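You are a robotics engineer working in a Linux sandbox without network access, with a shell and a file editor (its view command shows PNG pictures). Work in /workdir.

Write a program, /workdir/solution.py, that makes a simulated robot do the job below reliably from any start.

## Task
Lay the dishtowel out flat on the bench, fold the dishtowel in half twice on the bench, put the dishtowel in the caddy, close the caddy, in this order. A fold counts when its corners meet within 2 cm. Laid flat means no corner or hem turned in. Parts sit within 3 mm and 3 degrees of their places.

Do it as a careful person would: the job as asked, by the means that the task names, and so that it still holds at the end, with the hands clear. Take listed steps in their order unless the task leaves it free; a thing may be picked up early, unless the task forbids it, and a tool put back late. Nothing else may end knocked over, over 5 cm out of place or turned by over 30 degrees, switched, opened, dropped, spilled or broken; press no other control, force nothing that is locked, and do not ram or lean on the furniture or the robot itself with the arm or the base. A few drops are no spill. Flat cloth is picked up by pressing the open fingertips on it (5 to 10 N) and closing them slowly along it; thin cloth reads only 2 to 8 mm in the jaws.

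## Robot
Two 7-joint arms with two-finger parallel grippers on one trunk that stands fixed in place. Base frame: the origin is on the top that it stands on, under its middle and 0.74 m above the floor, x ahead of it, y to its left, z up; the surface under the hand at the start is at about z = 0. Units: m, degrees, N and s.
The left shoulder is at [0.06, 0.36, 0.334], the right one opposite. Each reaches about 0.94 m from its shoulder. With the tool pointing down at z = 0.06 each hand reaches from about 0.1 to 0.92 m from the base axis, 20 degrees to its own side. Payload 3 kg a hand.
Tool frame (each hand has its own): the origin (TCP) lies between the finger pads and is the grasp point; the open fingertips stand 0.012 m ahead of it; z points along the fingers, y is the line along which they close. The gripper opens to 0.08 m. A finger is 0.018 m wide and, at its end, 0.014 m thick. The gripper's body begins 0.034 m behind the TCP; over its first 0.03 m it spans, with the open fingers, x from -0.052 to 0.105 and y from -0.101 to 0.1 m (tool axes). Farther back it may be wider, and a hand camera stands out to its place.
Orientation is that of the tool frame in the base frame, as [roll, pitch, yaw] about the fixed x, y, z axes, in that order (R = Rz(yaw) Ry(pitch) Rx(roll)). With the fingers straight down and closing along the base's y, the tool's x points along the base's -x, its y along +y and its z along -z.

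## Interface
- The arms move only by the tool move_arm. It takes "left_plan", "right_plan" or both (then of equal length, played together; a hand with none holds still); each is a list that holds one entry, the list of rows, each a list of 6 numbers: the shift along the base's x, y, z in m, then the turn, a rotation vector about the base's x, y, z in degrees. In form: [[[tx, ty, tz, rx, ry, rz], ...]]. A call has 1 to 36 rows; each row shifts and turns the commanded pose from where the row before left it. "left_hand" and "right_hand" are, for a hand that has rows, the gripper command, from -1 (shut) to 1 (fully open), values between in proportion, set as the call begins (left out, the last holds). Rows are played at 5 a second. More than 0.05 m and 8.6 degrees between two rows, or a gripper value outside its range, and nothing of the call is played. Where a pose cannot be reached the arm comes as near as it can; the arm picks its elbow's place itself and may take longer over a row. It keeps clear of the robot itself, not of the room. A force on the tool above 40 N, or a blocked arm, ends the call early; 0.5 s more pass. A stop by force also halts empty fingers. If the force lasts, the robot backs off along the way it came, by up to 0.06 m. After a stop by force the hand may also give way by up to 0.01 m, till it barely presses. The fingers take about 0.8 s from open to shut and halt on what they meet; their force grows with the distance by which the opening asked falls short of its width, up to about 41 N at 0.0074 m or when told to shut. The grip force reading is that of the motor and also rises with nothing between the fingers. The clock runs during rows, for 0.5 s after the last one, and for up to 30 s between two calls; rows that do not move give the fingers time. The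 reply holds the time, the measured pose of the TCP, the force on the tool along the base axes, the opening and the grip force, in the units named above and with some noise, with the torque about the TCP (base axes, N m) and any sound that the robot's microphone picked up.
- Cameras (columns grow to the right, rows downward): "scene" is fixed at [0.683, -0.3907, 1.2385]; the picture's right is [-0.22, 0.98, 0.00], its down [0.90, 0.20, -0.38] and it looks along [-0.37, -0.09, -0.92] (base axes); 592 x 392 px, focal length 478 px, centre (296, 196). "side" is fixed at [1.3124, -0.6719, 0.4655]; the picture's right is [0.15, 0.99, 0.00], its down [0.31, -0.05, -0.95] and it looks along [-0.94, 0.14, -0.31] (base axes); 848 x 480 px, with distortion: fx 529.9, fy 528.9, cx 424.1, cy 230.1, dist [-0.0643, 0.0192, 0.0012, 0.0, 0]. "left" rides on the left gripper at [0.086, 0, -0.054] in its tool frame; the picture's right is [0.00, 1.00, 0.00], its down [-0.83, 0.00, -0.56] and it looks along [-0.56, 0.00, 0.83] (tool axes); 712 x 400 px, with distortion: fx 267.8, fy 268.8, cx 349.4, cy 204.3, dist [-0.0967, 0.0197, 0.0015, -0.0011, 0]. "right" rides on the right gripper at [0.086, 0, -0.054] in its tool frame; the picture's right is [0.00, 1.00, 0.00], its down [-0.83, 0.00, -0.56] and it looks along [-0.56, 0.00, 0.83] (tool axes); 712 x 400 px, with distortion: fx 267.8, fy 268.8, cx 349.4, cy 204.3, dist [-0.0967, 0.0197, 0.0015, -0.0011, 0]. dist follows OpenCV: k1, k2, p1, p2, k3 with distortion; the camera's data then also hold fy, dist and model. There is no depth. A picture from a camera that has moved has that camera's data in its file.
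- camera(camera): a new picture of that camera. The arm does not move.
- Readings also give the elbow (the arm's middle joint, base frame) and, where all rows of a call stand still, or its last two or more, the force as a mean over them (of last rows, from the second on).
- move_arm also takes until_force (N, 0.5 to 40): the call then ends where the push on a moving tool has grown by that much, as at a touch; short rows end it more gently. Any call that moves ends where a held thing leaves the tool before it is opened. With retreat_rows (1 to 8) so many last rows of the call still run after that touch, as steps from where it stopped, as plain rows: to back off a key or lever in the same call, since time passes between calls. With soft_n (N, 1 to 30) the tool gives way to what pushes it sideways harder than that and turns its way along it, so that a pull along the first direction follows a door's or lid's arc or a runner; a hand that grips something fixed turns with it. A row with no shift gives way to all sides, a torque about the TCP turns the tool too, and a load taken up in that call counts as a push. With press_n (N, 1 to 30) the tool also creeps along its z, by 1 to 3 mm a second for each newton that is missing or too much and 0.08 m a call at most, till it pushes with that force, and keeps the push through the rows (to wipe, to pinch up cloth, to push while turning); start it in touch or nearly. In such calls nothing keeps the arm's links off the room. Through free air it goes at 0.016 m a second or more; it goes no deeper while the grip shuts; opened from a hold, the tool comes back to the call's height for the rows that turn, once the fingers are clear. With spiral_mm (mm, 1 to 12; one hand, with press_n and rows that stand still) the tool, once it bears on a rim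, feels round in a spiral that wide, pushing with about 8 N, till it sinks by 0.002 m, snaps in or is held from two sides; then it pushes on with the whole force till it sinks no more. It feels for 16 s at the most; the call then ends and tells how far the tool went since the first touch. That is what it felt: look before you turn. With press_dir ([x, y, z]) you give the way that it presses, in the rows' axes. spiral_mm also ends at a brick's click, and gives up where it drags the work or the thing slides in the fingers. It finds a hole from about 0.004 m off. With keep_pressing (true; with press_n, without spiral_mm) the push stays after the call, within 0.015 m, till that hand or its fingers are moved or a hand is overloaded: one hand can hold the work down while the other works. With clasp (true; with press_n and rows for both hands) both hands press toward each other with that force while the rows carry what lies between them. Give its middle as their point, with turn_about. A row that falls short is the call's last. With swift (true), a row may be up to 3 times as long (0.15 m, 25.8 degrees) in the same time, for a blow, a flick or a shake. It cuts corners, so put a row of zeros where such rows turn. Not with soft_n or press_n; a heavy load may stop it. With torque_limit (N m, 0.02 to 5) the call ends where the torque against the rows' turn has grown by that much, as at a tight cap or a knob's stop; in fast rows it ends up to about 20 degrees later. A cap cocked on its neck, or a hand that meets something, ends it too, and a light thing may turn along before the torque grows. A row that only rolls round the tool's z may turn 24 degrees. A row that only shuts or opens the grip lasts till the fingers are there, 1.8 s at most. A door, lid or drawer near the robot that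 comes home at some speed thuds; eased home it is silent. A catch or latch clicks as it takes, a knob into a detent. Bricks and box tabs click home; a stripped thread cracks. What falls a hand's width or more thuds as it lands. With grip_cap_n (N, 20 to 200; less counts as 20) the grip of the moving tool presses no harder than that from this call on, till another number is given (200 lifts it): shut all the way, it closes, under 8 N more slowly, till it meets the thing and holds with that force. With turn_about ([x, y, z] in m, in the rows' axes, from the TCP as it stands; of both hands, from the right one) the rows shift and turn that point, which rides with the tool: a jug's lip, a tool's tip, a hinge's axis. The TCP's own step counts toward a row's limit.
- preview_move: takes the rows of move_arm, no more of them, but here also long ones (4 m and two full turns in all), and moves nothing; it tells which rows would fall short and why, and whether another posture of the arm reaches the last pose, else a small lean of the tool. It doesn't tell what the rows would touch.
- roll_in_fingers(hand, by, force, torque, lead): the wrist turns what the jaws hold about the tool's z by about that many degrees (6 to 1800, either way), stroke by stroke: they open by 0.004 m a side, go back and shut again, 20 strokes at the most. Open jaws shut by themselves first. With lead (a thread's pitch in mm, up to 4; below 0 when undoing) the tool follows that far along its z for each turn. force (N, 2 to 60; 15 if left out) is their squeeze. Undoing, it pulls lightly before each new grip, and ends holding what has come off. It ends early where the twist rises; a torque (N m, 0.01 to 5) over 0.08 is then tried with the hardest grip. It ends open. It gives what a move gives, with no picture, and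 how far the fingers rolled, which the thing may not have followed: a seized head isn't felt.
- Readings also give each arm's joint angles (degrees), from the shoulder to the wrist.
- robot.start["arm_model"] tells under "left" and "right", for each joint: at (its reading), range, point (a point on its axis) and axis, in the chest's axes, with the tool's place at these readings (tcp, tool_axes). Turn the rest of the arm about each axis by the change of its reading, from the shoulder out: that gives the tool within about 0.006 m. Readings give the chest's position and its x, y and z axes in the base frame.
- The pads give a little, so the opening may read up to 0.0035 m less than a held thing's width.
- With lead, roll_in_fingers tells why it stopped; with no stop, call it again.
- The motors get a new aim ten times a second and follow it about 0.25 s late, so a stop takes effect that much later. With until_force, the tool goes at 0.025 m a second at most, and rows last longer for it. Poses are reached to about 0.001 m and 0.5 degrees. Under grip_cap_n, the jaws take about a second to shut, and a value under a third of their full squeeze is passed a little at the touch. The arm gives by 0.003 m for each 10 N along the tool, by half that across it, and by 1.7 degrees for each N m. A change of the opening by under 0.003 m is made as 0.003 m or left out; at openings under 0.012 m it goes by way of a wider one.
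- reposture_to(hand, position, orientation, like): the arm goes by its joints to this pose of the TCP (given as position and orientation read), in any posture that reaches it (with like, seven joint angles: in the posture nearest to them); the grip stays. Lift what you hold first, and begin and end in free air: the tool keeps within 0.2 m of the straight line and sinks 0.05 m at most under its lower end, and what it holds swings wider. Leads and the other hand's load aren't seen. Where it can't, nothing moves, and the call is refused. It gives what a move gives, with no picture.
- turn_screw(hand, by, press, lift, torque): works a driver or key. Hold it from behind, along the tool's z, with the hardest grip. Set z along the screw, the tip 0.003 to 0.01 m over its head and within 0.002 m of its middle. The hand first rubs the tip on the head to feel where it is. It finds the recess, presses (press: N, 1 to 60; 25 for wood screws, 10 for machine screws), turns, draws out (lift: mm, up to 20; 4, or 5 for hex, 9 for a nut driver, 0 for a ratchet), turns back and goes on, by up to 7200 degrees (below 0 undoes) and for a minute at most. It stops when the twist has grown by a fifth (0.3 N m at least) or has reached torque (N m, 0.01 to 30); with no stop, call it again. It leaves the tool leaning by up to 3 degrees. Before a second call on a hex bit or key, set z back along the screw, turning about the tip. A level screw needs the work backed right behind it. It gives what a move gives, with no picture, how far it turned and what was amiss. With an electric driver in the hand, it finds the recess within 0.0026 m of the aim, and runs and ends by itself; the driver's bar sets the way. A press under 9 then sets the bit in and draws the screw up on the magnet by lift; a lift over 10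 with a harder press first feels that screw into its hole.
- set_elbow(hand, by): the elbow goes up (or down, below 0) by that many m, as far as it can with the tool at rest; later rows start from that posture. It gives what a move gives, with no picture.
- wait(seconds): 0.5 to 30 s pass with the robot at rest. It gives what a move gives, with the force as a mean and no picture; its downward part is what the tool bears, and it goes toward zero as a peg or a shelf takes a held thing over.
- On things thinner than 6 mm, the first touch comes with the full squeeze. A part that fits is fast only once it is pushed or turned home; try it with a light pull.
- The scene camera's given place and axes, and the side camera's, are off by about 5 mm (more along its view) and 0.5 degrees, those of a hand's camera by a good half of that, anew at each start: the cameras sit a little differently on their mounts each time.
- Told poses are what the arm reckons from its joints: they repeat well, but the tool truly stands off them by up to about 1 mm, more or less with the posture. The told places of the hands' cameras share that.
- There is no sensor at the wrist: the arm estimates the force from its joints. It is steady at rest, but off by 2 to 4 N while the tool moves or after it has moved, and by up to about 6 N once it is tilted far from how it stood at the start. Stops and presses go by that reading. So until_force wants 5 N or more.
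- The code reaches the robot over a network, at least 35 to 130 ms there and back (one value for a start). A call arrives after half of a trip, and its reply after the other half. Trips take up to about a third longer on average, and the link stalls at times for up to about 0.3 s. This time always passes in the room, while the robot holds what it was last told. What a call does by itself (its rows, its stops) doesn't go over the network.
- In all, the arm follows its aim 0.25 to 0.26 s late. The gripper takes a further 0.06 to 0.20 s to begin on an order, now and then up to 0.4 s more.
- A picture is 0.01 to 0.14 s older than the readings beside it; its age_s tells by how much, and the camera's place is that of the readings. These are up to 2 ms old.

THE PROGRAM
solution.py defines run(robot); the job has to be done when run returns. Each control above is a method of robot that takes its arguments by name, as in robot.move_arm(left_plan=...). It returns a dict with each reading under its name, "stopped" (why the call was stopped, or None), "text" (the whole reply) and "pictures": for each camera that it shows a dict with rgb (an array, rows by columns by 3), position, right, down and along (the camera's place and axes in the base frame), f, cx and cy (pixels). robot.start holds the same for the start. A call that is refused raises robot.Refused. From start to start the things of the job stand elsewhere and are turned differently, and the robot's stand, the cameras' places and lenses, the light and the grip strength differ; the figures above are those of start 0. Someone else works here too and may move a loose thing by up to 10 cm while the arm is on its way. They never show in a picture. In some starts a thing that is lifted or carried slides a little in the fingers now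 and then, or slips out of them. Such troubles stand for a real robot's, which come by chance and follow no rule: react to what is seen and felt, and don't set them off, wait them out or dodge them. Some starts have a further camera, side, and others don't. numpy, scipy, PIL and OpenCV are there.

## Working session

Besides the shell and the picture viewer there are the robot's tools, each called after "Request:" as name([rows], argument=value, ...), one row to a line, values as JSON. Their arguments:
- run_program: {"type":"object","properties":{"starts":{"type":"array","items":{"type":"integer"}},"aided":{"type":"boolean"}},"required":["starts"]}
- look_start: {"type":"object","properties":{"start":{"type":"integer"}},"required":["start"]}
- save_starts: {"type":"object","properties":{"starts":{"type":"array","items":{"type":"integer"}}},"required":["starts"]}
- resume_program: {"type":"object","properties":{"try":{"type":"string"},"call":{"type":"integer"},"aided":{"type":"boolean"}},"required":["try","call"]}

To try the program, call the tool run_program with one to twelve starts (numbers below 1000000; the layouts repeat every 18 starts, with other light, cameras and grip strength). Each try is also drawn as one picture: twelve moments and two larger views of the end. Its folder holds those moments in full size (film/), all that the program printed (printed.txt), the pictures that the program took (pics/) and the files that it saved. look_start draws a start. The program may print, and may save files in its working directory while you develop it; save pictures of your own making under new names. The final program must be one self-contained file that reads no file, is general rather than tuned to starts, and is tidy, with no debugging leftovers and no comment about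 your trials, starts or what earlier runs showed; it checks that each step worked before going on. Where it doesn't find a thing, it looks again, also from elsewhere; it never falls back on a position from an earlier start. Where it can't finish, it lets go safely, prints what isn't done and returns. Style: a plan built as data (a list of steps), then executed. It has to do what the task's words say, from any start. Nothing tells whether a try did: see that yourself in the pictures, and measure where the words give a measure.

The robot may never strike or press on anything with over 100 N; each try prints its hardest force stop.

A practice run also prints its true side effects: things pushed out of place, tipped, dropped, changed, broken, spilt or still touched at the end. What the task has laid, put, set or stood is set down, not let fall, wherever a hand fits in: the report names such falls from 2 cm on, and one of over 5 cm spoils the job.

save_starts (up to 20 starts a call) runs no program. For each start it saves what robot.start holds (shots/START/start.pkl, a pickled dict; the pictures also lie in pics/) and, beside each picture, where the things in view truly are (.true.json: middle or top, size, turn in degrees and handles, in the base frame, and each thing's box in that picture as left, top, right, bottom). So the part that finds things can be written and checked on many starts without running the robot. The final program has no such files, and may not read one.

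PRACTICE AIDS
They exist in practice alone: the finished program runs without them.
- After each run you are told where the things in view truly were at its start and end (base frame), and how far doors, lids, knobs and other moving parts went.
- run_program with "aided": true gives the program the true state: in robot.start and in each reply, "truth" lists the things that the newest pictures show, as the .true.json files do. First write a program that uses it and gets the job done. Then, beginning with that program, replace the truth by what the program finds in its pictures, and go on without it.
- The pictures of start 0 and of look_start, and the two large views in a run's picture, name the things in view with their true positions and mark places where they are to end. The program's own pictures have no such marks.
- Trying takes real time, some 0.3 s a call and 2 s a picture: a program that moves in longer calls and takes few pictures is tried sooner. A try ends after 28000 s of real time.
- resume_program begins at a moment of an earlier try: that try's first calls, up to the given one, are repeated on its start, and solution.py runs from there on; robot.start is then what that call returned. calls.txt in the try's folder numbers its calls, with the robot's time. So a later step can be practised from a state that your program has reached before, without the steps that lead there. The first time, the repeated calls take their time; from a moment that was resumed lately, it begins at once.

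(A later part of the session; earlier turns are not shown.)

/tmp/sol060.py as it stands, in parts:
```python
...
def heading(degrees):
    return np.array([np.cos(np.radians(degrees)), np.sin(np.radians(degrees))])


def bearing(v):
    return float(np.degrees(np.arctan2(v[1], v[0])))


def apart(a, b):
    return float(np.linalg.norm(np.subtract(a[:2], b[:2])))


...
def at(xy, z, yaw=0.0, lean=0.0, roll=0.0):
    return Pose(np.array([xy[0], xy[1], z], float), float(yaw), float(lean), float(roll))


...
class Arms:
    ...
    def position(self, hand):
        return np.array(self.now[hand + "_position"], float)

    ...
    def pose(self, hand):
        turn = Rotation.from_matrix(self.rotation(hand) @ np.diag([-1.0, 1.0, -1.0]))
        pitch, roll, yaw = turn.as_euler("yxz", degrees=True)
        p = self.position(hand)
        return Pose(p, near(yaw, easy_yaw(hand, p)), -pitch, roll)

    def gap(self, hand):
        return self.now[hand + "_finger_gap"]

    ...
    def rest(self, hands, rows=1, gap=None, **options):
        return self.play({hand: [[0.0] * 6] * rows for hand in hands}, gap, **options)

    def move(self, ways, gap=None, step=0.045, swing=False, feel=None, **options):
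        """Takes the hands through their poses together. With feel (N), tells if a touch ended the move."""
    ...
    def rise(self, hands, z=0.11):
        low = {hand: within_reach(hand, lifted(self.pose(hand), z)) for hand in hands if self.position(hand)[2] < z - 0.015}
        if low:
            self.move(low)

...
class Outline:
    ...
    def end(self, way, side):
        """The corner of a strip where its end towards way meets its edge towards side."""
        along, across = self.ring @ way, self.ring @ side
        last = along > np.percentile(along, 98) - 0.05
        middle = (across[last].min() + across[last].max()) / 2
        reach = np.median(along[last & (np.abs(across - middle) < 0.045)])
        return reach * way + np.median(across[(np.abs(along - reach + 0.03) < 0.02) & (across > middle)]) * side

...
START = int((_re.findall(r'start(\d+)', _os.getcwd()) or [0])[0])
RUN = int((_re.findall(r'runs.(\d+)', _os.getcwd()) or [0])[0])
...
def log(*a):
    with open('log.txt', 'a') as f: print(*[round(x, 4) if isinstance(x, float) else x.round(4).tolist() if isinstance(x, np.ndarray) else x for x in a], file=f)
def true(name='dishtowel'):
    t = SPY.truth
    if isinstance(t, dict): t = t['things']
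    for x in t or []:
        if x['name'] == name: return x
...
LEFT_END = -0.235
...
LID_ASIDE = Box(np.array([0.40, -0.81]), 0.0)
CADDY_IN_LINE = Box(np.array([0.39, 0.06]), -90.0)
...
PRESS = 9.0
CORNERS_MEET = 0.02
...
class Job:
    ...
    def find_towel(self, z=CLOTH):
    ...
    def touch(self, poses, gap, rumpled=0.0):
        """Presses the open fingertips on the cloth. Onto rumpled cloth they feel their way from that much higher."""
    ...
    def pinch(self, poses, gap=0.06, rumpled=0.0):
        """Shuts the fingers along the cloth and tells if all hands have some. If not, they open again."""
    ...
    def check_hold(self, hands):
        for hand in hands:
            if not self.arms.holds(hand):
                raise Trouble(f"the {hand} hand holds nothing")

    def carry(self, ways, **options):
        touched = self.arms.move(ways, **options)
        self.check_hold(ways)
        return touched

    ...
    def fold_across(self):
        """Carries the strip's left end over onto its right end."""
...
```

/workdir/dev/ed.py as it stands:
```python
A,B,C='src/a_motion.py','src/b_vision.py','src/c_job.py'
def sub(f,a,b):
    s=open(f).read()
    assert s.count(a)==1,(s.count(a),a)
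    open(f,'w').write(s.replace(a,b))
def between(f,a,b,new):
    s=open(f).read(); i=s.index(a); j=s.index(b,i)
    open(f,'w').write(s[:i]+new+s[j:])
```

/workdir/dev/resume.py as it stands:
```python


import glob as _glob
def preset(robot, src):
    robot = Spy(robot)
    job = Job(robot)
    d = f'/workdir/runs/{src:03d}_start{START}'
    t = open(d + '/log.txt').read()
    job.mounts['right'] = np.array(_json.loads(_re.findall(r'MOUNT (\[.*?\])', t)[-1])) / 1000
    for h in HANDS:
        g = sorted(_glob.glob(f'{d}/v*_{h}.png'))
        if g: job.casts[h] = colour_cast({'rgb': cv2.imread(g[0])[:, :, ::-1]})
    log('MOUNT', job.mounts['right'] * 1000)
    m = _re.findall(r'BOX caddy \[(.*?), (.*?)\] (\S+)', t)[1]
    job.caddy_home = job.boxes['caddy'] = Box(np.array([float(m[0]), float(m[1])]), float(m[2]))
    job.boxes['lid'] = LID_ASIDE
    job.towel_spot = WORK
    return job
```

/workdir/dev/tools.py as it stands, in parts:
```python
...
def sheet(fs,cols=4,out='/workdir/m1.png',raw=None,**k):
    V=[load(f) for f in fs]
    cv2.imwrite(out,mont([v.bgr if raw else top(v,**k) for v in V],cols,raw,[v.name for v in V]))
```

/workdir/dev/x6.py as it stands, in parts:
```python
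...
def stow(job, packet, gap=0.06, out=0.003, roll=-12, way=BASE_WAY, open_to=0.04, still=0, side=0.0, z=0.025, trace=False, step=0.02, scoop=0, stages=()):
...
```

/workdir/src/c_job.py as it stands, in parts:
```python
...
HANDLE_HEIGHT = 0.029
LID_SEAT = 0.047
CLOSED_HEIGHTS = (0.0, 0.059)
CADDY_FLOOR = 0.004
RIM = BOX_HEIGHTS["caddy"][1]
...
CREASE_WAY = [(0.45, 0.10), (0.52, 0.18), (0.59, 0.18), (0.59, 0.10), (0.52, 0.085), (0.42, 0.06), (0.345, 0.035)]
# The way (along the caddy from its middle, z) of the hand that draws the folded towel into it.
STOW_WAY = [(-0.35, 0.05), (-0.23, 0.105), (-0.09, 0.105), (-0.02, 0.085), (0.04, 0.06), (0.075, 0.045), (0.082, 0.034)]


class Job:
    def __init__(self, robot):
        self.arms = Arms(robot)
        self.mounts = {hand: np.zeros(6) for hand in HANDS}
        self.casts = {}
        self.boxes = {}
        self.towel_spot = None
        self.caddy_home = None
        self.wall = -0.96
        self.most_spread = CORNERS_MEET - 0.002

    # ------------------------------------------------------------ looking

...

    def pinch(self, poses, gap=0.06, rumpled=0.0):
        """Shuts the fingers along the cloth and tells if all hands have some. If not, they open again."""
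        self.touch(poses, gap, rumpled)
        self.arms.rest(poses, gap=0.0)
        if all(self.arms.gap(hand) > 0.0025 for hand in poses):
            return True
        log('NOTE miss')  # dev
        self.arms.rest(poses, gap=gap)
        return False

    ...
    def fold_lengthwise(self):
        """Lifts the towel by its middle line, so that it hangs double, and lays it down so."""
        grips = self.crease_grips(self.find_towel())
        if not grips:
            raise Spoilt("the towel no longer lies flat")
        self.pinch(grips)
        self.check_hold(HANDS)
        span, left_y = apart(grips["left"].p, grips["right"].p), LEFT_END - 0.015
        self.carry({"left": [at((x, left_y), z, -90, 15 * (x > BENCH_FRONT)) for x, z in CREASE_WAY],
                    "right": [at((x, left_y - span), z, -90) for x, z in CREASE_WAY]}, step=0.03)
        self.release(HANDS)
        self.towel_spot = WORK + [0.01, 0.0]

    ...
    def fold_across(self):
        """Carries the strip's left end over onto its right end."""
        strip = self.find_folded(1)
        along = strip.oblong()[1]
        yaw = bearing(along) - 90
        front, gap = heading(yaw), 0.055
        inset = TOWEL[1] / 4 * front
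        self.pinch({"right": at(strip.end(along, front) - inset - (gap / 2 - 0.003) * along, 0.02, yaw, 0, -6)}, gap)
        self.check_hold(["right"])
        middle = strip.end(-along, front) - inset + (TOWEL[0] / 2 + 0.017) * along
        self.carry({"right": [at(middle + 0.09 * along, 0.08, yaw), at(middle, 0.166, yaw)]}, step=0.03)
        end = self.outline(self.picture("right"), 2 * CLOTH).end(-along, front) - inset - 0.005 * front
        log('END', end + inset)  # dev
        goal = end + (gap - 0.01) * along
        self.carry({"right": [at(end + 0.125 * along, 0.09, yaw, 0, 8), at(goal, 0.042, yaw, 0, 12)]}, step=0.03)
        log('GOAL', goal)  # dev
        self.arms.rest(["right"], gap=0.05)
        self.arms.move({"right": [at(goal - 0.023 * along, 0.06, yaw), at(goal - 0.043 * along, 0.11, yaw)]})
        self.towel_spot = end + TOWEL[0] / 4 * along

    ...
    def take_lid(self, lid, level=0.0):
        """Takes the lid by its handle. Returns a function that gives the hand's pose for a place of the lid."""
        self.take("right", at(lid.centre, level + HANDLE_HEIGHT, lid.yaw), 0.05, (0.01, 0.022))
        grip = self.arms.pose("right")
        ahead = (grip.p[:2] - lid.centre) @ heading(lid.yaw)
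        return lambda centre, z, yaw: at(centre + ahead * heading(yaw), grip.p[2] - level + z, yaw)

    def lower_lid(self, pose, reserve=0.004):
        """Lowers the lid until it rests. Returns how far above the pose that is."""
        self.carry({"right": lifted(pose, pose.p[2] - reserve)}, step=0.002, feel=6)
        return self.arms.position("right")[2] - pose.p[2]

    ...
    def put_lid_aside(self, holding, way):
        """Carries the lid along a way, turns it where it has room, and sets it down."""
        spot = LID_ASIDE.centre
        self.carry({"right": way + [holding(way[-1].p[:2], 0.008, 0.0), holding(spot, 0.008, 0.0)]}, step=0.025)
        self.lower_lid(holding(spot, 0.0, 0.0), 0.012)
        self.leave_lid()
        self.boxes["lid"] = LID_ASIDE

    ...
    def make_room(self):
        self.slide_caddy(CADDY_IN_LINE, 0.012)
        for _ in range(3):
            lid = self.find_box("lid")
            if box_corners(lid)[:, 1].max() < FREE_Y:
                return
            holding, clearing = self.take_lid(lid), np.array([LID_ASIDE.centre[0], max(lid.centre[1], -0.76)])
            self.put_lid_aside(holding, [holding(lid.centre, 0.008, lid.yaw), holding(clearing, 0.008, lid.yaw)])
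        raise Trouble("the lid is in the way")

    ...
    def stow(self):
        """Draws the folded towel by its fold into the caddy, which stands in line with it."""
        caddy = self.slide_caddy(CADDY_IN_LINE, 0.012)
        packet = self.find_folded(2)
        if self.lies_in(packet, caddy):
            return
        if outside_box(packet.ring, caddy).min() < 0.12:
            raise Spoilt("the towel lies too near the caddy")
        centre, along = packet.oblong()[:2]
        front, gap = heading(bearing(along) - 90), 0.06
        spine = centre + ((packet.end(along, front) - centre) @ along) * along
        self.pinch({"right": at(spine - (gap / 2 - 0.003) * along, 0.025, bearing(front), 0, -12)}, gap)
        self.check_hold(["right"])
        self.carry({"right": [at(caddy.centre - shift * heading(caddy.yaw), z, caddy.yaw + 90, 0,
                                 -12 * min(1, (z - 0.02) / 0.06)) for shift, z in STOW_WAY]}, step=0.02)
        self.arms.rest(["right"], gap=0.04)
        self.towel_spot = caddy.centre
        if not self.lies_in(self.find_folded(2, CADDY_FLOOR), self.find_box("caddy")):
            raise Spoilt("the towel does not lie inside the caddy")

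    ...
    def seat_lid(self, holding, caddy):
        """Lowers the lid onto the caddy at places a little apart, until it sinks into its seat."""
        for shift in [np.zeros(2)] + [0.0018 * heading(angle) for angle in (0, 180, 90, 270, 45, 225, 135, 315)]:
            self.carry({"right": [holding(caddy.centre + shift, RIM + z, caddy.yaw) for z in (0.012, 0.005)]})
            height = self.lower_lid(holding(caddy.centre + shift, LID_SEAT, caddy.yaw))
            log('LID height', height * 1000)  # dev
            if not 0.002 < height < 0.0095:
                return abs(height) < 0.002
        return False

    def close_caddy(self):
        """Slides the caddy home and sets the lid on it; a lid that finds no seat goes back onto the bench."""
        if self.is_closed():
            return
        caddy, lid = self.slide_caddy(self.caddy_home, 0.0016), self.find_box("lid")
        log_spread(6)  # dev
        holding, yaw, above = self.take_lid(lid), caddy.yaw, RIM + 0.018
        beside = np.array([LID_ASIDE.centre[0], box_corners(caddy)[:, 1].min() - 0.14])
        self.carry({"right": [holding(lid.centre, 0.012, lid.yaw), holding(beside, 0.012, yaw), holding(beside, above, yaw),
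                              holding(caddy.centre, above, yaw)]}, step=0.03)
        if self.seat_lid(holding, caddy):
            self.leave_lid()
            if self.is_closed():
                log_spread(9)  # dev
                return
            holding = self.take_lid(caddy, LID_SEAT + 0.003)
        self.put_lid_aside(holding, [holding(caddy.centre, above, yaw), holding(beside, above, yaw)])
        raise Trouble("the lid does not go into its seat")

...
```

```bash
cd /workdir && cp -r src src_060 && cat > /tmp/e.py <<'EOF'
exec(open('dev/ed.py').read())
sub(C,'''# The way (along the caddy from its middle, z) of the hand that draws the folded towel into it.
STOW_WAY = [(-0.35, 0.05), (-0.23, 0.105), (-0.09, 0.105), (-0.02, 0.085), (0.04, 0.06), (0.075, 0.045), (0.082, 0.034)]
''','''# The way (along the caddy from its middle, z, roll) of the hand that draws the folded towel into it.
STOW_WAY = [(-0.35, 0.05, -6), (-0.23, 0.105, -12), (-0.09, 0.105, -12), (-0.02, 0.09, -12), (0.035, 0.068, -6),
            (0.062, 0.048, 0), (0.062, 0.034, 0)]
''')
sub(C,'''LID_SEAT = 0.047
''','''LID_SEAT = 0.047
LID_CLEARANCE = 0.02
''')
sub(C,'''        self.wall = -0.96
        self.most_spread = CORNERS_MEET - 0.002
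''','''        self.wall = -0.96
        self.lid_gap = 0.0
        self.most_spread = CORNERS_MEET - 0.004
''')
sub(C,'''    def pinch(self, poses, gap=0.06, rumpled=0.0):
        """Shuts the fingers along the cloth and tells if all hands have some. If not, they open again."""
        self.touch(poses, gap, rumpled)
''','''    def pinch(self, poses, gap=0.06, rumpled=0.0, deep=False):
        """Shuts the fingers along the cloth and tells if all hands have some. If not, they open again.

        A deep pinch presses down once more on the way, so that it takes in the lowest of several layers.
        """
        self.touch(poses, gap, rumpled)
        if deep:
            self.arms.rest(poses, gap=0.038)
            self.arms.rest(poses, 5, press_n=PRESS, press_dir=[0, 0, -1])
''')
sub(C,'''        span, left_y = apart(grips["left"].p, grips["right"].p), LEFT_END - 0.015
''','''        span, left_y = apart(grips["left"].p, grips["right"].p) + 0.004, LEFT_END - 0.015
''')
sub(C,'''- inset - 0.005 * front
''','''- inset - 0.003 * front
''')
sub(C,'''        self.arms.move({"right": [at(goal - 0.023 * along, 0.06, yaw), at(goal - 0.043 * along, 0.11, yaw)]})
''','''        self.arms.move({"right": [at(goal - 0.03 * along, 0.042, yaw), at(goal - 0.055 * along, 0.05, yaw)]})
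        self.arms.rise(["right"])
''')
between(C,'''        front, gap = heading(bearing(along) - 90), 0.06
        spine''','''        self.arms.rest(["right"], gap=0.04)
        self.towel_spot = caddy.centre''','''        front, gap = heading(bearing(along) - 90), 0.062
        spine = centre + ((packet.end(along, front) - centre) @ along) * along
        self.pinch({"right": at(spine - (gap / 2 - 0.007) * along, 0.025, bearing(front), 0, -12)}, gap, deep=True)
        self.check_hold(["right"])
        self.carry({"right": [at(caddy.centre - shift * heading(caddy.yaw), z, caddy.yaw + 90, 0, roll)
                              for shift, z, roll in STOW_WAY]}, step=0.02)
''')
sub(C,'''        grip = self.arms.pose("right")
        ahead''','''        grip, self.lid_gap = self.arms.pose("right"), self.arms.gap("right")
        ahead''')
sub(C,'''    def lower_lid(self''','''    def lid_has_slid(self):
        return abs(self.arms.gap("right") - self.lid_gap) > 0.00015

    def lower_lid(self''')
sub(C,'''        spot = LID_ASIDE.centre
        self.carry({"right": way + [holding(way[-1].p[:2], 0.008, 0.0), holding(spot, 0.008, 0.0)]}, step=0.025)
        self.lower_lid(holding(spot, 0.0, 0.0), 0.012)
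''','''        last = [holding(spot, LID_CLEARANCE, 0.0) for spot in (way[-1].p[:2], LID_ASIDE.centre)]
        self.carry({"right": way + last}, step=0.025)
        for _ in range(2):
            if self.lower_lid(holding(LID_ASIDE.centre, 0.0, 0.0), 0.012) < 0.003:
                break
''')
sub(C,'''[holding(lid.centre, 0.008, lid.yaw), holding(clearing, 0.008, lid.yaw)])''','''[holding(spot, LID_CLEARANCE, lid.yaw) for spot in (lid.centre, clearing)])''')
sub(C,'''for z in (0.012, 0.005)]})
''','''for z in (LID_CLEARANCE, 0.014)]})
            if self.lid_has_slid():
                log('NOTE slid')  # dev
                return False
''')
sub(C,'''RIM + 0.018
''','''RIM + LID_CLEARANCE
''')
sub(C,'''        self.carry({"right": [holding(lid.centre, 0.012, lid.yaw), holding(beside, 0.012, yaw), holding(beside, above, yaw),
                              holding(caddy.centre, above, yaw)]}, step=0.03)
''','''        self.carry({"right": [holding(lid.centre, LID_CLEARANCE, lid.yaw), holding(beside, LID_CLEARANCE, yaw),
                              holding(beside, above, yaw), holding(caddy.centre, above, yaw)]}, step=0.03)
''')
EOF
python3 /tmp/e.py && cat > dev/x7.py <<'EOF'

def run(robot):
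    global STOW_WAY
    job = preset(robot, 60); job.boxes['caddy'] = CADDY_IN_LINE
    job.slide_caddy = lambda *a: CADDY_IN_LINE
    job.most_spread = 1
    STOW_WAY = W[RUN]; log('NOTE', STOW_WAY)
    try:
        job.fold_across(); job.stow()
    except Trouble as e: log('REL trouble', e)
    t = true(); log('REL', (np.array(t['own_corners'])*1000).round().tolist(), t['top_z'], t['centre'], t['size'])
H = [(-0.35, 0.05, -6), (-0.23, 0.105, -12), (-0.09, 0.105, -12)]
W = {89: H + [(-0.02, 0.09, -12), (0.035, 0.068, -6), (0.062, 0.048, 0), (0.062, 0.034, 0)],
     90: H + [(-0.02, 0.09, -12), (0.035, 0.068, -6), (0.062, 0.048, 0), (0.062, 0.034, 0)]}
EOF
./build "dev/resume.py dev/x7.py"
```

```text
 1252  7153 62808 solution.py
```

Request:
resume_program(try="060_start142", call=137, aided=true)

```text
start 142: the program crashed; ended at 337 s after 38 calls; force stops 0; side effects: none; picture: runs/089_start142/film.png
truly, at the start (base frame, m): dishtowel middle [0.065, -0.84, 0.019], its own corners [[0.097, -0.911, 0.003], [0.153, -0.746, 0.003], [-0.04, -0.764, 0.003], [-0.018, -0.975, 0.004]], 31% lying open; bench top [0.152, -0.335, 0.0], turned 90.0 degrees; towel box top [0.342, -0.04, 0.004], turned 90.0 degrees; caddy lid middle [0.361, -0.727, 0.018], turned 7.0 degrees; caddy middle [0.342, -0.04, 0.028], turned 90.0 degrees
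truly, at the end (base frame, m): dishtowel middle [0.389, 0.055, 0.017], its own corners [[0.456, -0.034, 0.025], [0.452, -0.063, 0.007], [0.458, -0.041, 0.013], [0.454, -0.045, 0.017]], 26% lying open; bench top [0.152, -0.335, 0.0], turned 90.0 degrees; towel box top [0.391, 0.06, 0.004], turned 0.0 degrees; caddy lid middle [0.4, -0.81, 0.018], turned 90.0 degrees; caddy middle [0.391, 0.06, 0.028], turned 0.0 degrees
Traceback (most recent call last):
  File "solution.py", line 1249, in run
    t = true(); log('REL', (np.array(t['own_corners'])*1000).round().tolist(), t['top_z'], t['centre'], t['size'])
                                                                                                        ~^^^^^^^^
KeyError: 'size'
```

Request:
resume_program(try="060_start144", call=152, aided=true)

```text
start 144: the program crashed; ended at 390 s after 39 calls; force stops 0; side effects: none; picture: runs/090_start144/film.png
truly, at the start (base frame, m): dishtowel middle [0.088, -0.811, 0.018], its own corners [[0.085, -0.896, 0.003], [0.211, -0.769, 0.003], [0.028, -0.698, 0.003], [-0.042, -0.906, 0.004]], 32% lying open; bench top [0.152, -0.335, 0.0], turned 90.0 degrees; towel box top [0.342, -0.04, 0.004], turned 90.0 degrees; caddy lid middle [0.385, -0.894, 0.018], turned 159.0 degrees; caddy middle [0.342, -0.04, 0.028], turned 90.0 degrees
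truly, at the end (base frame, m): dishtowel middle [0.395, 0.06, 0.016], its own corners [[0.464, -0.04, 0.021], [0.464, -0.039, 0.014], [0.462, -0.047, 0.007], [0.462, -0.031, 0.03]], 25% lying open; bench top [0.152, -0.335, 0.0], turned 90.0 degrees; towel box top [0.389, 0.059, 0.004], turned 0.0 degrees; caddy lid middle [0.385, -0.894, 0.018], turned 159.0 degrees; caddy middle [0.389, 0.059, 0.028], turned 0.0 degrees
Traceback (most recent call last):
  File "solution.py", line 1249, in run
    t = true(); log('REL', (np.array(t['own_corners'])*1000).round().tolist(), t['top_z'], t['centre'], t['size'])
                                                                                                        ~^^^^^^^^
KeyError: 'size'
```

```bash
cd /workdir && grep -hE '^(REL|SPREAD|CLOSE|TRUE|TOWEL)' runs/089_*/log.txt runs/090_*/log.txt; cat runs/089_*/printed.txt runs/090_*/printed.txt | tail
```

```text
TOWEL 0.494 [0.394, -0.425] [0.0191, 0.9998] 0.428 0.1469 [1.7, 2.0, 3.7, 12.4, 14.0]
TRUE folded 2 [[456, -218, 7], [454, -632, 3], [459, -637, 11], [462, -224, 16]] 0.49 0.027
SPREAD 2 [[5,-5],[6,-6]]
CLOSE 2 ~11
CLOSE 2 ~2
TOWEL 0.257 [0.3894, -0.525] [0.0269, 0.9996] 0.2148 0.1494 [2.2, 2.4, 2.7, 3.1]
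TRUE folded 4 [[454, -623, 20], [455, -620, 3], [460, -624, 8], [456, -631, 8]] 0.27 0.037
SPREAD 4 =11
CLOSE 4 ~9
TOWEL 0.2506 [0.386, 0.0482] [0.0344, 0.9994] 0.2128 0.1495 [3.9, 4.4, 4.4, 5.7]
TRUE folded 5 [[456, -34, 25], [452, -63, 7], [458, -41, 13], [454, -45, 17]] 0.26 0.042
SPREAD 5 =29
CLOSE 5 ~32
TOWEL 0.5074 [0.3908, -0.4285] [0.0, 1.0] 0.4239 0.1569 [1.1, 2.2, 2.9, 3.5]
TRUE folded 2 [[459, -224, 10], [461, -638, 12], [458, -637, 3], [455, -219, 3]] 0.51 0.02
SPREAD 2 [[3,-1],[4,-5]]
CLOSE 2 ~8
CLOSE 2 ~3
TOWEL 0.254 [0.3892, -0.5295] [0.0038, 1.0] 0.2134 0.1477 [1.5, 1.7, 1.9, 2.1]
TRUE folded 4 [[463, -632, 15], [463, -628, 10], [460, -626, 3], [460, -626, 27]] 0.25 0.031
SPREAD 4 =7
CLOSE 4 ~6
TOWEL 0.2422 [0.3902, 0.06] [0.006, 1.0] 0.2051 0.149 [2.8, 2.8, 4.1, 4.8]
TRUE folded 5 [[464, -40, 21], [464, -39, 14], [462, -47, 7], [462, -31, 30]] 0.25 0.04
SPREAD 5 =16
CLOSE 5 ~15
KeyError: 'size'
Traceback (most recent call last):
  File "solution.py", line 1249, in run
    t = true(); log('REL', (np.array(t['own_corners'])*1000).round().tolist(), t['top_z'], t['centre'], t['size'])
                                                                                                        ~^^^^^^^^
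KeyError: 'size'
```

```bash
cd /workdir && NOSTRIP=strip ./rl 81 88; ./lg 089_start142 | tail -22;  ./lg 090_start144 | tail -22; ./lg 086_start144 | tail -12
```

```text
081_start142 {away:((0.03,0.042,0),(0.055,0.05,0)),lat:-0.003,over:0.011}{way:[(-0.35,0.05,-6),(-0.23,0.105,-12),(-0.09,0.105,-12),(-0.01,0.09,-12),(0.055,0.07,-6),(0.09,0.05,0),(0.091,0.04,0),(0.08,0.034,0)],out:-0.002} 
    bench (455,-619,3) (5,-4,5) (1,-11,6) (-2,-3,17) S=11 top37
    pinch z24.8 gap 13.4 F4.2
    caddy (445,-53,7) (18,38,5) (15,34,10) (16,47,18) S=50 top44
082_start144 {away:((0.03,0.042,0),(0.055,0.05,0)),lat:-0.003,over:0.011}{way:[(-0.35,0.05,-6),(-0.23,0.105,-12),(-0.09,0.105,-12),(-0.01,0.09,-12),(0.055,0.07,-6),(0.09,0.05,0),(0.091,0.04,0),(0.08,0.034,0)],out:0.012} 
    bench (461,-626,3) (2,-2,7) (2,-8,13) (-4,1,24) S=11 top30
    pinch z21.1 gap 9.5 F10.2
    caddy (469,-21,7) (-1,-4,8) (-4,-7,13) (-4,5,22) S=12 top38
083_start142 {away:((0.03,0.042,0),(0.055,0.05,0)),lat:-0.003}{way:[(-0.35,0.05,-6),(-0.23,0.105,-12),(-0.09,0.105,-12),(-0.01,0.09,-12),(0.055,0.07,-6),(0.09,0.05,0),(0.091,0.04,0),(0.08,0.034,0)],out:0.003,stages:((0.03 
    bench (456,-619,3) (5,-4,6) (0,-12,4) (-4,-5,17) S=12 top36
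    stage z22.2 gap 38.1 F2.4
    pinch z22.7 gap 13.8 F1.7
    caddy (460,-31,7) (7,5,7) (2,0,8) (3,12,18) S=12 top38
084_start144 {away:((0.03,0.042,0),(0.055,0.05,0)),lat:-0.003}{way:[(-0.35,0.05,-6),(-0.23,0.105,-12),(-0.09,0.105,-12),(-0.01,0.09,-12),(0.055,0.07,-6),(0.09,0.05,0),(0.091,0.04,0),(0.08,0.034,0)],out:0.007,stages:((0.03 
    bench (460,-625,3) (3,-2,7) (3,-8,13) (-3,1,24) S=11 top30
    stage z21.9 gap 37.0 F9.8
    pinch z20.5 gap 13.5 F3.1
    caddy (460,-5,7) (0,-1,7) (0,-5,14) (0,4,23) S=9 top55
085_start142 {away:((0.03,0.042,0),(0.055,0.05,0)),lat:-0.003}{way:[(-0.35,0.05,-6),(-0.23,0.105,-12),(-0.09,0.105,-12),(-0.01,0.09,-12),(0.055,0.07,-6),(0.09,0.05,0),(0.091,0.04,0),(0.08,0.034,0)],out:0.005,stages:((0.03 
    bench (456,-619,3) (5,-4,6) (0,-12,4) (-4,-5,17) S=12 top36
    stage z22.2 gap 37.8 F8.1
    pinch z21.1 gap 14.1 F6.2
    caddy (455,-4,7) (4,0,6) (-3,-11,3) (-2,-2,17) S=13 top49
086_start144 {away:((0.03,0.042,0),(0.055,0.05,0)),lat:-0.003}{way:[(-0.35,0.05,-6),(-0.23,0.105,-12),(-0.09,0.105,-12),(-0.01,0.09,-12),(0.055,0.07,-6),(0.09,0.05,0),(0.091,0.04,0),(0.08,0.034,0)],out:0.007,stages:((0.03 
    bench (460,-627,3) (3,-2,7) (3,-8,13) (1,3,23) S=11 top31
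    stage z19.0 gap 36.7 F8.4
    pinch z20.3 gap 13.9 F10.8
    caddy (463,-4,7) (-1,-3,7) (-1,-8,14) (-1,2,22) S=10 top51
087_start142 {away:((0.03,0.042,0),(0.055,0.05,0)),lat:-0.003}{way:[(-0.35,0.05,-6),(-0.23,0.105,-12),(-0.09,0.105,-12),(-0.01,0.09,-12),(0.055,0.07,-6),(0.09,0.05,0),(0.091,0.04,0),(0.08,0.034,0)],out:0.007,stages:((0.03 
    bench (456,-620,3) (5,-4,5) (0,-12,4) (-4,-4,17) S=12 top37
    stage z19.2 gap 38.4 F9.0
    pinch z20.2 gap 16.0 F13.7
    caddy (454,-7,7) (4,1,5) (0,-6,7) (-1,2,17) S=8 top47
088_start144 {away:((0.03,0.042,0),(0.055,0.05,0)),lat:-0.003}{way:[(-0.35,0.05,-6),(-0.23,0.105,-12),(-0.09,0.105,-12),(-0.01,0.09,-12),(0.055,0.07,-6),(0.09,0.05,0),(0.091,0.04,0),(0.08,0.034,0)],out:0.011,stages:((0.03 
    bench (460,-627,3) (3,-2,7) (3,-8,13) (1,3,23) S=11 top31
    stage z22.3 gap 37.8 F12.2
    pinch z20.6 gap 14.6 F2.6
    caddy (461,-4,7) (0,-1,6) (1,-5,14) (1,3,23) S=8 top55
[23 t=312.9] R[0.392,-0.443,0.11] F-0.8 g61.8/0 j-25,20 
[24 t=314.6] R[0.39,-0.442,0.037] F0.0 g61.8/0 j-30,5  
[25 t=316.1] R[0.392,-0.442,0.025] F0.1 g61.8/0 j-30,3  
[26 t=317.7] R[0.3926,-0.4434,0.0215] F8.2 g61.4/0 j-32,1 press_n=9.00 
[27 t=319.0] R[0.393,-0.444,0.02] F3.6 g36.5/2 j-32,2 
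[28 t=320.5] R[0.3928,-0.444,0.019] F9.7 g36.5/2 j-33,1 press_n=9.00 press_dir=[0,0,-1] 
[29 t=322.8] R[0.394,-0.444,0.02] F11.5 g13.1/25 j-32,2 
[30 t=329.9] R[0.388,0.123,0.032] F1.6 g11.8/22 j14,28  
[31 t=330.9] R[0.388,0.122,0.031] F1.1 g39.4/0 j14,28 
[32 t=331.8] R[0.388,0.121,0.109] F-0.4 g40.0/0 j18,35  
[33 t=333.4] R[0.43,0.061,0.31] F-2.3 g40.0/0 j24,79  
[34 t=333.4] pic right [[0.456,-0.034,0.025],[0.452,-0.063,0.007],[0.458,-0.041,0.013],[0.454,-0.045,0.017]] 0.26 0.042
TOWEL 0.2506 [0.386,0.0482] [0.0344,0.9994] 0.2128 0.1495 [3.9,4.4,4.4,5.7]
TRUE folded 5 [[456,-34,25],[452,-63,7],[458,-41,13],[454,-45,17]] 0.26 0.042
SPREAD 5 =29
[35 t=335.2] R[0.506,-0.058,0.11] F-0.6 g40.0/0 j16,58  
[36 t=335.2] pic right [[0.456,-0.034,0.025],[0.452,-0.063,0.007],[0.458,-0.041,0.013],[0.454,-0.045,0.017]] 0.26 0.042
CLOSE 5 ~32
[37 t=337.0] R[0.43,0.061,0.301] F-0.5 g40.0/0 j23,78  
[38 t=337.0] pic right [[0.456,-0.034,0.025],[0.452,-0.063,0.007],[0.458,-0.041,0.013],[0.454,-0.045,0.017]] 0.26 0.042
  shape caddy True [0.3899,0.0595] -89.7108 {'caddy': 0.6,'lid': 18.1}
BOX caddy [0.3899,0.0595] -89.7108 err [-1.1492,-0.4852] 0.2892 z 0.028 0
[24 t=365.6] R[0.39,-0.449,0.037] F-0.9 g61.6/0 j11,14  
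[25 t=366.4] R[0.389,-0.449,0.025] F0.0 g61.6/0 j12,15  
[26 t=368.0] R[0.3892,-0.4495,0.0211] F9.9 g61.4/0 j11,14 press_n=9.00 
[27 t=369.1] R[0.389,-0.45,0.02] F3.6 g36.5/2 j12,15 
[28 t=370.7] R[0.3888,-0.4506,0.0191] F8.1 g36.5/2 j11,15 press_n=9.00 press_dir=[0,0,-1] 
[29 t=372.8] R[0.39,-0.451,0.021] F10.9 g12.7/29 j11,15 
[30 t=380.2] R[0.389,0.124,0.032] F3.3 g12.0/26 j39,37  
[31 t=381.3] R[0.389,0.123,0.031] F1.9 g39.7/0 j39,37 
[32 t=382.3] R[0.389,0.122,0.108] F-3.2 g39.9/0 j47,43  
[33 t=383.9] R[0.43,0.061,0.311] F-0.6 g39.9/0 j70,79  
[34 t=386.1] R[0.43,0.06,0.31] F0.0 g39.9/0 j18,80 hand=right 
[35 t=386.1] pic right [[0.464,-0.04,0.021],[0.464,-0.039,0.014],[0.462,-0.047,0.007],[0.462,-0.031,0.03]] 0.25 0.04
TOWEL 0.2422 [0.3902,0.06] [0.006,1.0] 0.2051 0.149 [2.8,2.8,4.1,4.8]
TRUE folded 5 [[464,-40,21],[464,-39,14],[462,-47,7],[462,-31,30]] 0.25 0.04
SPREAD 5 =16
[36 t=388.0] R[0.515,-0.04,0.109] F-1.4 g39.9/0 j12,60  
[37 t=388.0] pic right [[0.464,-0.04,0.021],[0.464,-0.039,0.014],[0.462,-0.047,0.007],[0.462,-0.031,0.03]] 0.25 0.04
CLOSE 5 ~15
[38 t=390.1] R[0.43,0.061,0.301] F-0.7 g39.9/0 j18,78  
[39 t=390.1] pic right [[0.464,-0.04,0.021],[0.464,-0.039,0.014],[0.462,-0.047,0.007],[0.462,-0.031,0.03]] 0.25 0.04
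  shape caddy True [0.3892,0.0589] 89.8452 {'caddy': 0.5,'lid': 18.1}
BOX caddy [0.3892,0.0589] 89.8452 err [0.2424,-0.1104] -0.1548 z 0.028 0
REL stage z19.0 gap 36.7 F8.4
[23 t=363.0] R[0.394,-0.45,0.02] F10.8 g13.9/33 j22,18 
REL pinch z20.3 gap 13.9 F10.8
[24 t=370.9] R[0.389,0.151,0.046] F-1.8 g12.7/30 j45,43  
[25 t=371.9] R[0.388,0.144,0.034] F8.5 g12.7/30 j44,40  
[26 t=374.3] R[0.388,0.144,0.037] F-1.3 g39.7/0 j44,40 
[27 t=375.2] R[0.389,0.141,0.103] F-0.7 g39.7/0 j50,45  
[28 t=377.0] R[0.429,0.06,0.31] F-0.1 g39.7/0 j76,80  
[29 t=379.4] R[0.43,0.06,0.31] F0.1 g39.7/0 j18,80 hand=right 
[30 t=379.4] pic right [[0.462,-0.012,0.021],[0.462,-0.007,0.014],[0.463,-0.004,0.007],[0.462,-0.002,0.029]] 0.24 0.051
TOWEL 0.2467 [0.3879,0.0897] [0.0,1.0] 0.205 0.154 [1.6,3.2,3.7,4.3]
REL caddy (463,-4,7) (-1,-3,7) (-1,-8,14) (-1,2,22) S=10 top51
```

```bash
cd /workdir && tail -18 runs/089_start142/calls.txt | cut -c1-150; tail -18 runs/090_start144/calls.txt | cut -c1-150; cat > /tmp/s.py <<'EOF'
exec(open('/workdir/dev/tools.py').read())
fs=['runs/089_start142/v034_right.png','runs/089_start142/v036_right.png','runs/090_start144/v035_right.png','runs/090_start144/v037_right.png']
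sheet(fs,2,raw=(712,400))
EOF
python3 /tmp/s.py || cat mont.py
```

```text
158 310.4 s move_arm
159 310.4 s camera
160 312.9 s move_arm
161 314.6 s move_arm
162 316.1 s move_arm
163 317.7 s move_arm
164 319.0 s move_arm
165 320.5 s move_arm
166 322.8 s move_arm
167 329.9 s move_arm
168 330.9 s move_arm
169 331.8 s move_arm
170 333.4 s move_arm
171 333.4 s camera
172 335.2 s move_arm
173 335.2 s camera
174 337.0 s move_arm
175 337.0 s camera
174 362.6 s camera
175 364.6 s move_arm
176 365.6 s move_arm
177 366.4 s move_arm
178 368.0 s move_arm
179 369.1 s move_arm
180 370.7 s move_arm
181 372.8 s move_arm
182 380.2 s move_arm
183 381.3 s move_arm
184 382.3 s move_arm
185 383.9 s move_arm
186 386.1 s reposture_to
187 386.2 s camera
188 388.0 s move_arm
189 388.1 s camera
190 390.1 s move_arm
191 390.1 s camera
import sys,cv2,numpy as np
def mont(ims,cols,w=None,labels=None):
    if w: ims=[cv2.resize(i,(w,int(i.shape[0]*w/i.shape[1])),interpolation=cv2.INTER_AREA if w<i.shape[1] else cv2.INTER_CUBIC) for i in ims]
    H=max(i.shape[0] for i in ims);W=max(i.shape[1] for i in ims)
    rows=(len(ims)+cols-1)//cols
    out=np.zeros((rows*H,cols*W,3),np.uint8)
    for k,i in enumerate(ims):
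        r,c=divmod(k,cols)
        out[r*H:r*H+i.shape[0],c*W:c*W+i.shape[1]]=i
        if labels: cv2.putText(out,str(labels[k]),(c*W+4,r*H+16),0,0.5,(0,0,255),1,cv2.LINE_AA)
    return out
if __name__=='__main__':
    out,cols,w=sys.argv[1],int(sys.argv[2]),int(sys.argv[3])
    fs=sys.argv[4:]
    cv2.imwrite(out,mont([cv2.imread(f) for f in fs],cols,w,[f[-28:] for f in fs]))Traceback (most recent call last):
  File "/tmp/s.py", line 3, in <module>
    sheet(fs,2,raw=(712,400))
    ~~~~~^^^^^^^^^^^^^^^^^^^^
  File "<string>", line 43, in sheet
  File "/workdir/mont.py", line 3, in mont
    if w: ims=[cv2.resize(i,(w,int(i.shape[0]*w/i.shape[1])),interpolation=cv2.INTER_AREA if w<i.shape[1] else cv2.INTER_CUBIC) for i in ims]
                                   ~~~~~~~~~~~~^~~~~~~~~~~
TypeError: unsupported operand type(s) for /: 'tuple' and 'int'
```

```bash
cd /workdir && sed -i 's/raw=(712,400)/raw=712/' /tmp/s.py && python3 /tmp/s.py; ls runs/089_start142/film | head -20
```

```text
00_276s.png
01_276s.png
02_294s.png
03_294s.png
04_294s.png
05_310s.png
06_310s.png
07_330s.png
08_330s.png
09_330s.png
10_337s.png
11_337s.png
```

View /workdir/m1.png

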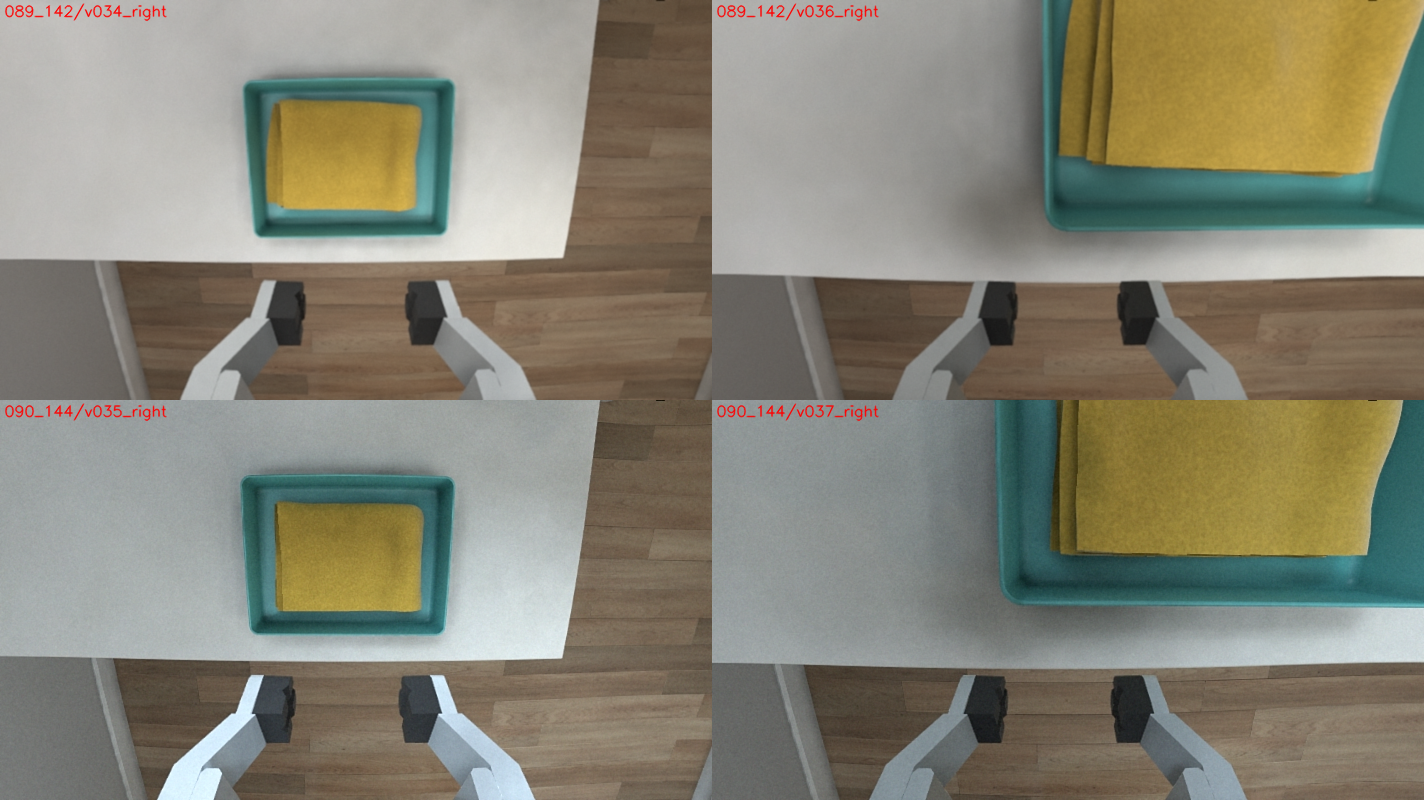

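```bash
cd /workdir && cat > dev/x8.py <<'EOF'

def rel(tag):
    C = np.array(true()['own_corners']) * 1000
    P = C[{142: [1, 2, 3, 0], 144: [2, 1, 0, 3]}[START]]; f = lambda p: '(%d,%d,%d)' % tuple(p.round())
    log('REL', tag, f(P[0]), *[f(p - P[0]) for p in P[1:]], 'S=%.0f' % np.linalg.norm(P[:, None, :2] - P[:, :2], axis=2).max(), 'top%d' % (true()['top_z'] * 1000))
def run(robot):
    job = preset(robot, 60); caddy = job.boxes['caddy'] = CADDY_IN_LINE
    way, trace = W[RUN]; log('NOTE', way)
    poses = [at(caddy.centre - s * heading(caddy.yaw), z, caddy.yaw + 90, 0, r) for s, z, r in way]
    for part in ([[q] for q in poses] if trace else [poses]):
        job.carry({"right": part}, step=0.02)
        job.arms.robot.camera(camera='scene'); rel('y%.0f z%.0f' % tuple(job.arms.position('right')[1:] * 1000))
    job.arms.rest(["right"], gap=0.04)
    job.towel_spot = caddy.centre
    job.find_towel(0.02); rel('caddy')
H = [(-0.35, 0.05, -6), (-0.23, 0.105, -12), (-0.09, 0.105, -12)]
T = H + [(-0.02, 0.09, -12), (0.01, 0.08, -9), (0.035, 0.068, -6), (0.05, 0.057, -3), (0.062, 0.048, 0), (0.076, 0.048, 0), (0.09, 0.048, 0), (0.08, 0.034, 0)]
W = {91: (T, 1), 92: (T, 1)}
EOF
./build "dev/resume.py dev/x8.py"
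```

```text
 1256  7230 63278 solution.py
```

Request:
resume_program(try="089_start142", call=166, aided=true)

```text
start 142: the program ran to its end; ended at 342 s after 26 calls; force stops 0; side effects: none; picture: runs/091_start142/film.png
truly, at the start (base frame, m): dishtowel middle [0.065, -0.84, 0.019], its own corners [[0.097, -0.911, 0.003], [0.153, -0.746, 0.003], [-0.04, -0.764, 0.003], [-0.018, -0.975, 0.004]], 31% lying open; bench top [0.152, -0.335, 0.0], turned 90.0 degrees; towel box top [0.342, -0.04, 0.004], turned 90.0 degrees; caddy lid middle [0.361, -0.727, 0.018], turned 7.0 degrees; caddy middle [0.342, -0.04, 0.028], turned 90.0 degrees
truly, at the end (base frame, m): dishtowel middle [0.391, 0.088, 0.017], its own corners [[0.458, -0.002, 0.025], [0.454, -0.029, 0.007], [0.46, -0.008, 0.012], [0.457, -0.012, 0.016]], 26% lying open; bench top [0.152, -0.335, 0.0], turned 90.0 degrees; towel box top [0.391, 0.06, 0.004], turned 0.0 degrees; caddy lid middle [0.4, -0.81, 0.018], turned 90.0 degrees; caddy middle [0.391, 0.06, 0.028], turned 0.0 degrees
```

Request:
resume_program(try="090_start144", call=181, aided=true)

```text
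start 144: the program ran to its end; ended at 395 s after 27 calls; force stops 0; side effects: none; picture: runs/092_start144/film.png
truly, at the start (base frame, m): dishtowel middle [0.088, -0.811, 0.018], its own corners [[0.085, -0.896, 0.003], [0.211, -0.769, 0.003], [0.028, -0.698, 0.003], [-0.042, -0.906, 0.004]], 32% lying open; bench top [0.152, -0.335, 0.0], turned 90.0 degrees; towel box top [0.342, -0.04, 0.004], turned 90.0 degrees; caddy lid middle [0.385, -0.894, 0.018], turned 159.0 degrees; caddy middle [0.342, -0.04, 0.028], turned 90.0 degrees
truly, at the end (base frame, m): dishtowel middle [0.396, 0.089, 0.017], its own corners [[0.465, -0.012, 0.021], [0.466, -0.009, 0.014], [0.464, -0.017, 0.007], [0.463, -0.003, 0.03]], 24% lying open; bench top [0.152, -0.335, 0.0], turned 90.0 degrees; towel box top [0.389, 0.059, 0.004], turned 0.0 degrees; caddy lid middle [0.385, -0.894, 0.018], turned 159.0 degrees; caddy middle [0.389, 0.059, 0.028], turned 0.0 degrees
```

```bash
cd /workdir && ./rl 91 92
```

```text
091_start142 [(-0.35,0.05,-6),(-0.23,0.105,-12),(-0.09,0.105,-12),(-0.02,0.09,-12),(0.01,0.08,-9),(0.035,0.068,-6),(0.05,0.057,-3),(0.062,0.048,0),(0.076,0.048,0),(0.09,0.048,0),(0.08,0.034,0)] 
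    y-290 z46 (452,-440,3) (5,-5,5) (0,-12,6) (-2,-2,18) S=12 top64
    y-169 z105 (454,-288,3) (5,-4,5) (1,-11,6) (-1,-2,17) S=11 top123
    y-30 z106 (454,-161,3) (5,-2,5) (1,-9,7) (0,1,17) S=10 top124
    y39 z90 (453,-96,3) (7,-1,33) (5,-3,41) (4,-3,59) S=7 top108
    y71 z80 (452,-64,44) (8,6,-6) (3,0,6) (-3,80,8) S=80 top98
    y94 z68 (452,-64,31) (7,9,-4) (4,4,3) (2,9,8) S=11 top86
    y110 z57 (453,-64,17) (6,17,-4) (3,13,0) (3,20,8) S=20 top74
    y122 z48 (453,-58,7) (6,21,5) (3,17,9) (3,25,17) S=25 top65
    y136 z48 (453,-45,7) (6,21,5) (3,17,9) (3,25,17) S=25 top66
    y150 z48 (454,-29,7) (6,21,5) (3,17,9) (2,25,17) S=25 top65
    y142 z36 (454,-29,7) (6,21,5) (3,17,9) (2,25,17) S=25 top54
    caddy (454,-29,7) (6,21,5) (3,17,9) (4,27,18) S=27 top41
092_start144 [(-0.35,0.05,-6),(-0.23,0.105,-12),(-0.09,0.105,-12),(-0.02,0.09,-12),(0.01,0.08,-9),(0.035,0.068,-6),(0.05,0.057,-3),(0.062,0.048,0),(0.076,0.048,0),(0.09,0.048,0),(0.08,0.034,0)] 
    y-288 z46 (458,-445,3) (2,-1,7) (2,-6,14) (-1,3,24) S=9 top63
    y-170 z106 (463,-289,3) (3,-2,7) (3,-6,13) (-1,1,24) S=8 top122
    y-30 z104 (461,-162,3) (3,-2,7) (3,-6,12) (0,0,21) S=7 top121
    y39 z90 (465,-91,10) (2,-14,24) (2,-17,32) (2,-15,53) S=17 top107
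    y70 z80 (469,-65,30) (1,3,5) (-1,1,19) (-3,8,25) S=9 top97
    y95 z68 (467,-64,7) (2,8,7) (1,4,14) (-1,11,23) S=11 top86
    y110 z57 (466,-53,7) (2,8,7) (1,4,14) (-1,12,23) S=12 top75
    y122 z48 (464,-45,7) (3,9,7) (2,5,14) (0,14,23) S=14 top66
    y136 z48 (465,-31,7) (2,9,7) (1,6,14) (-1,14,23) S=14 top66
    y150 z48 (464,-16,7) (2,8,7) (1,5,14) (-1,14,23) S=14 top66
    y142 z37 (464,-17,7) (2,9,7) (1,5,14) (-1,14,23) S=14 top60
    caddy (464,-17,7) (2,8,7) (1,5,14) (-1,14,23) S=14 top45
```

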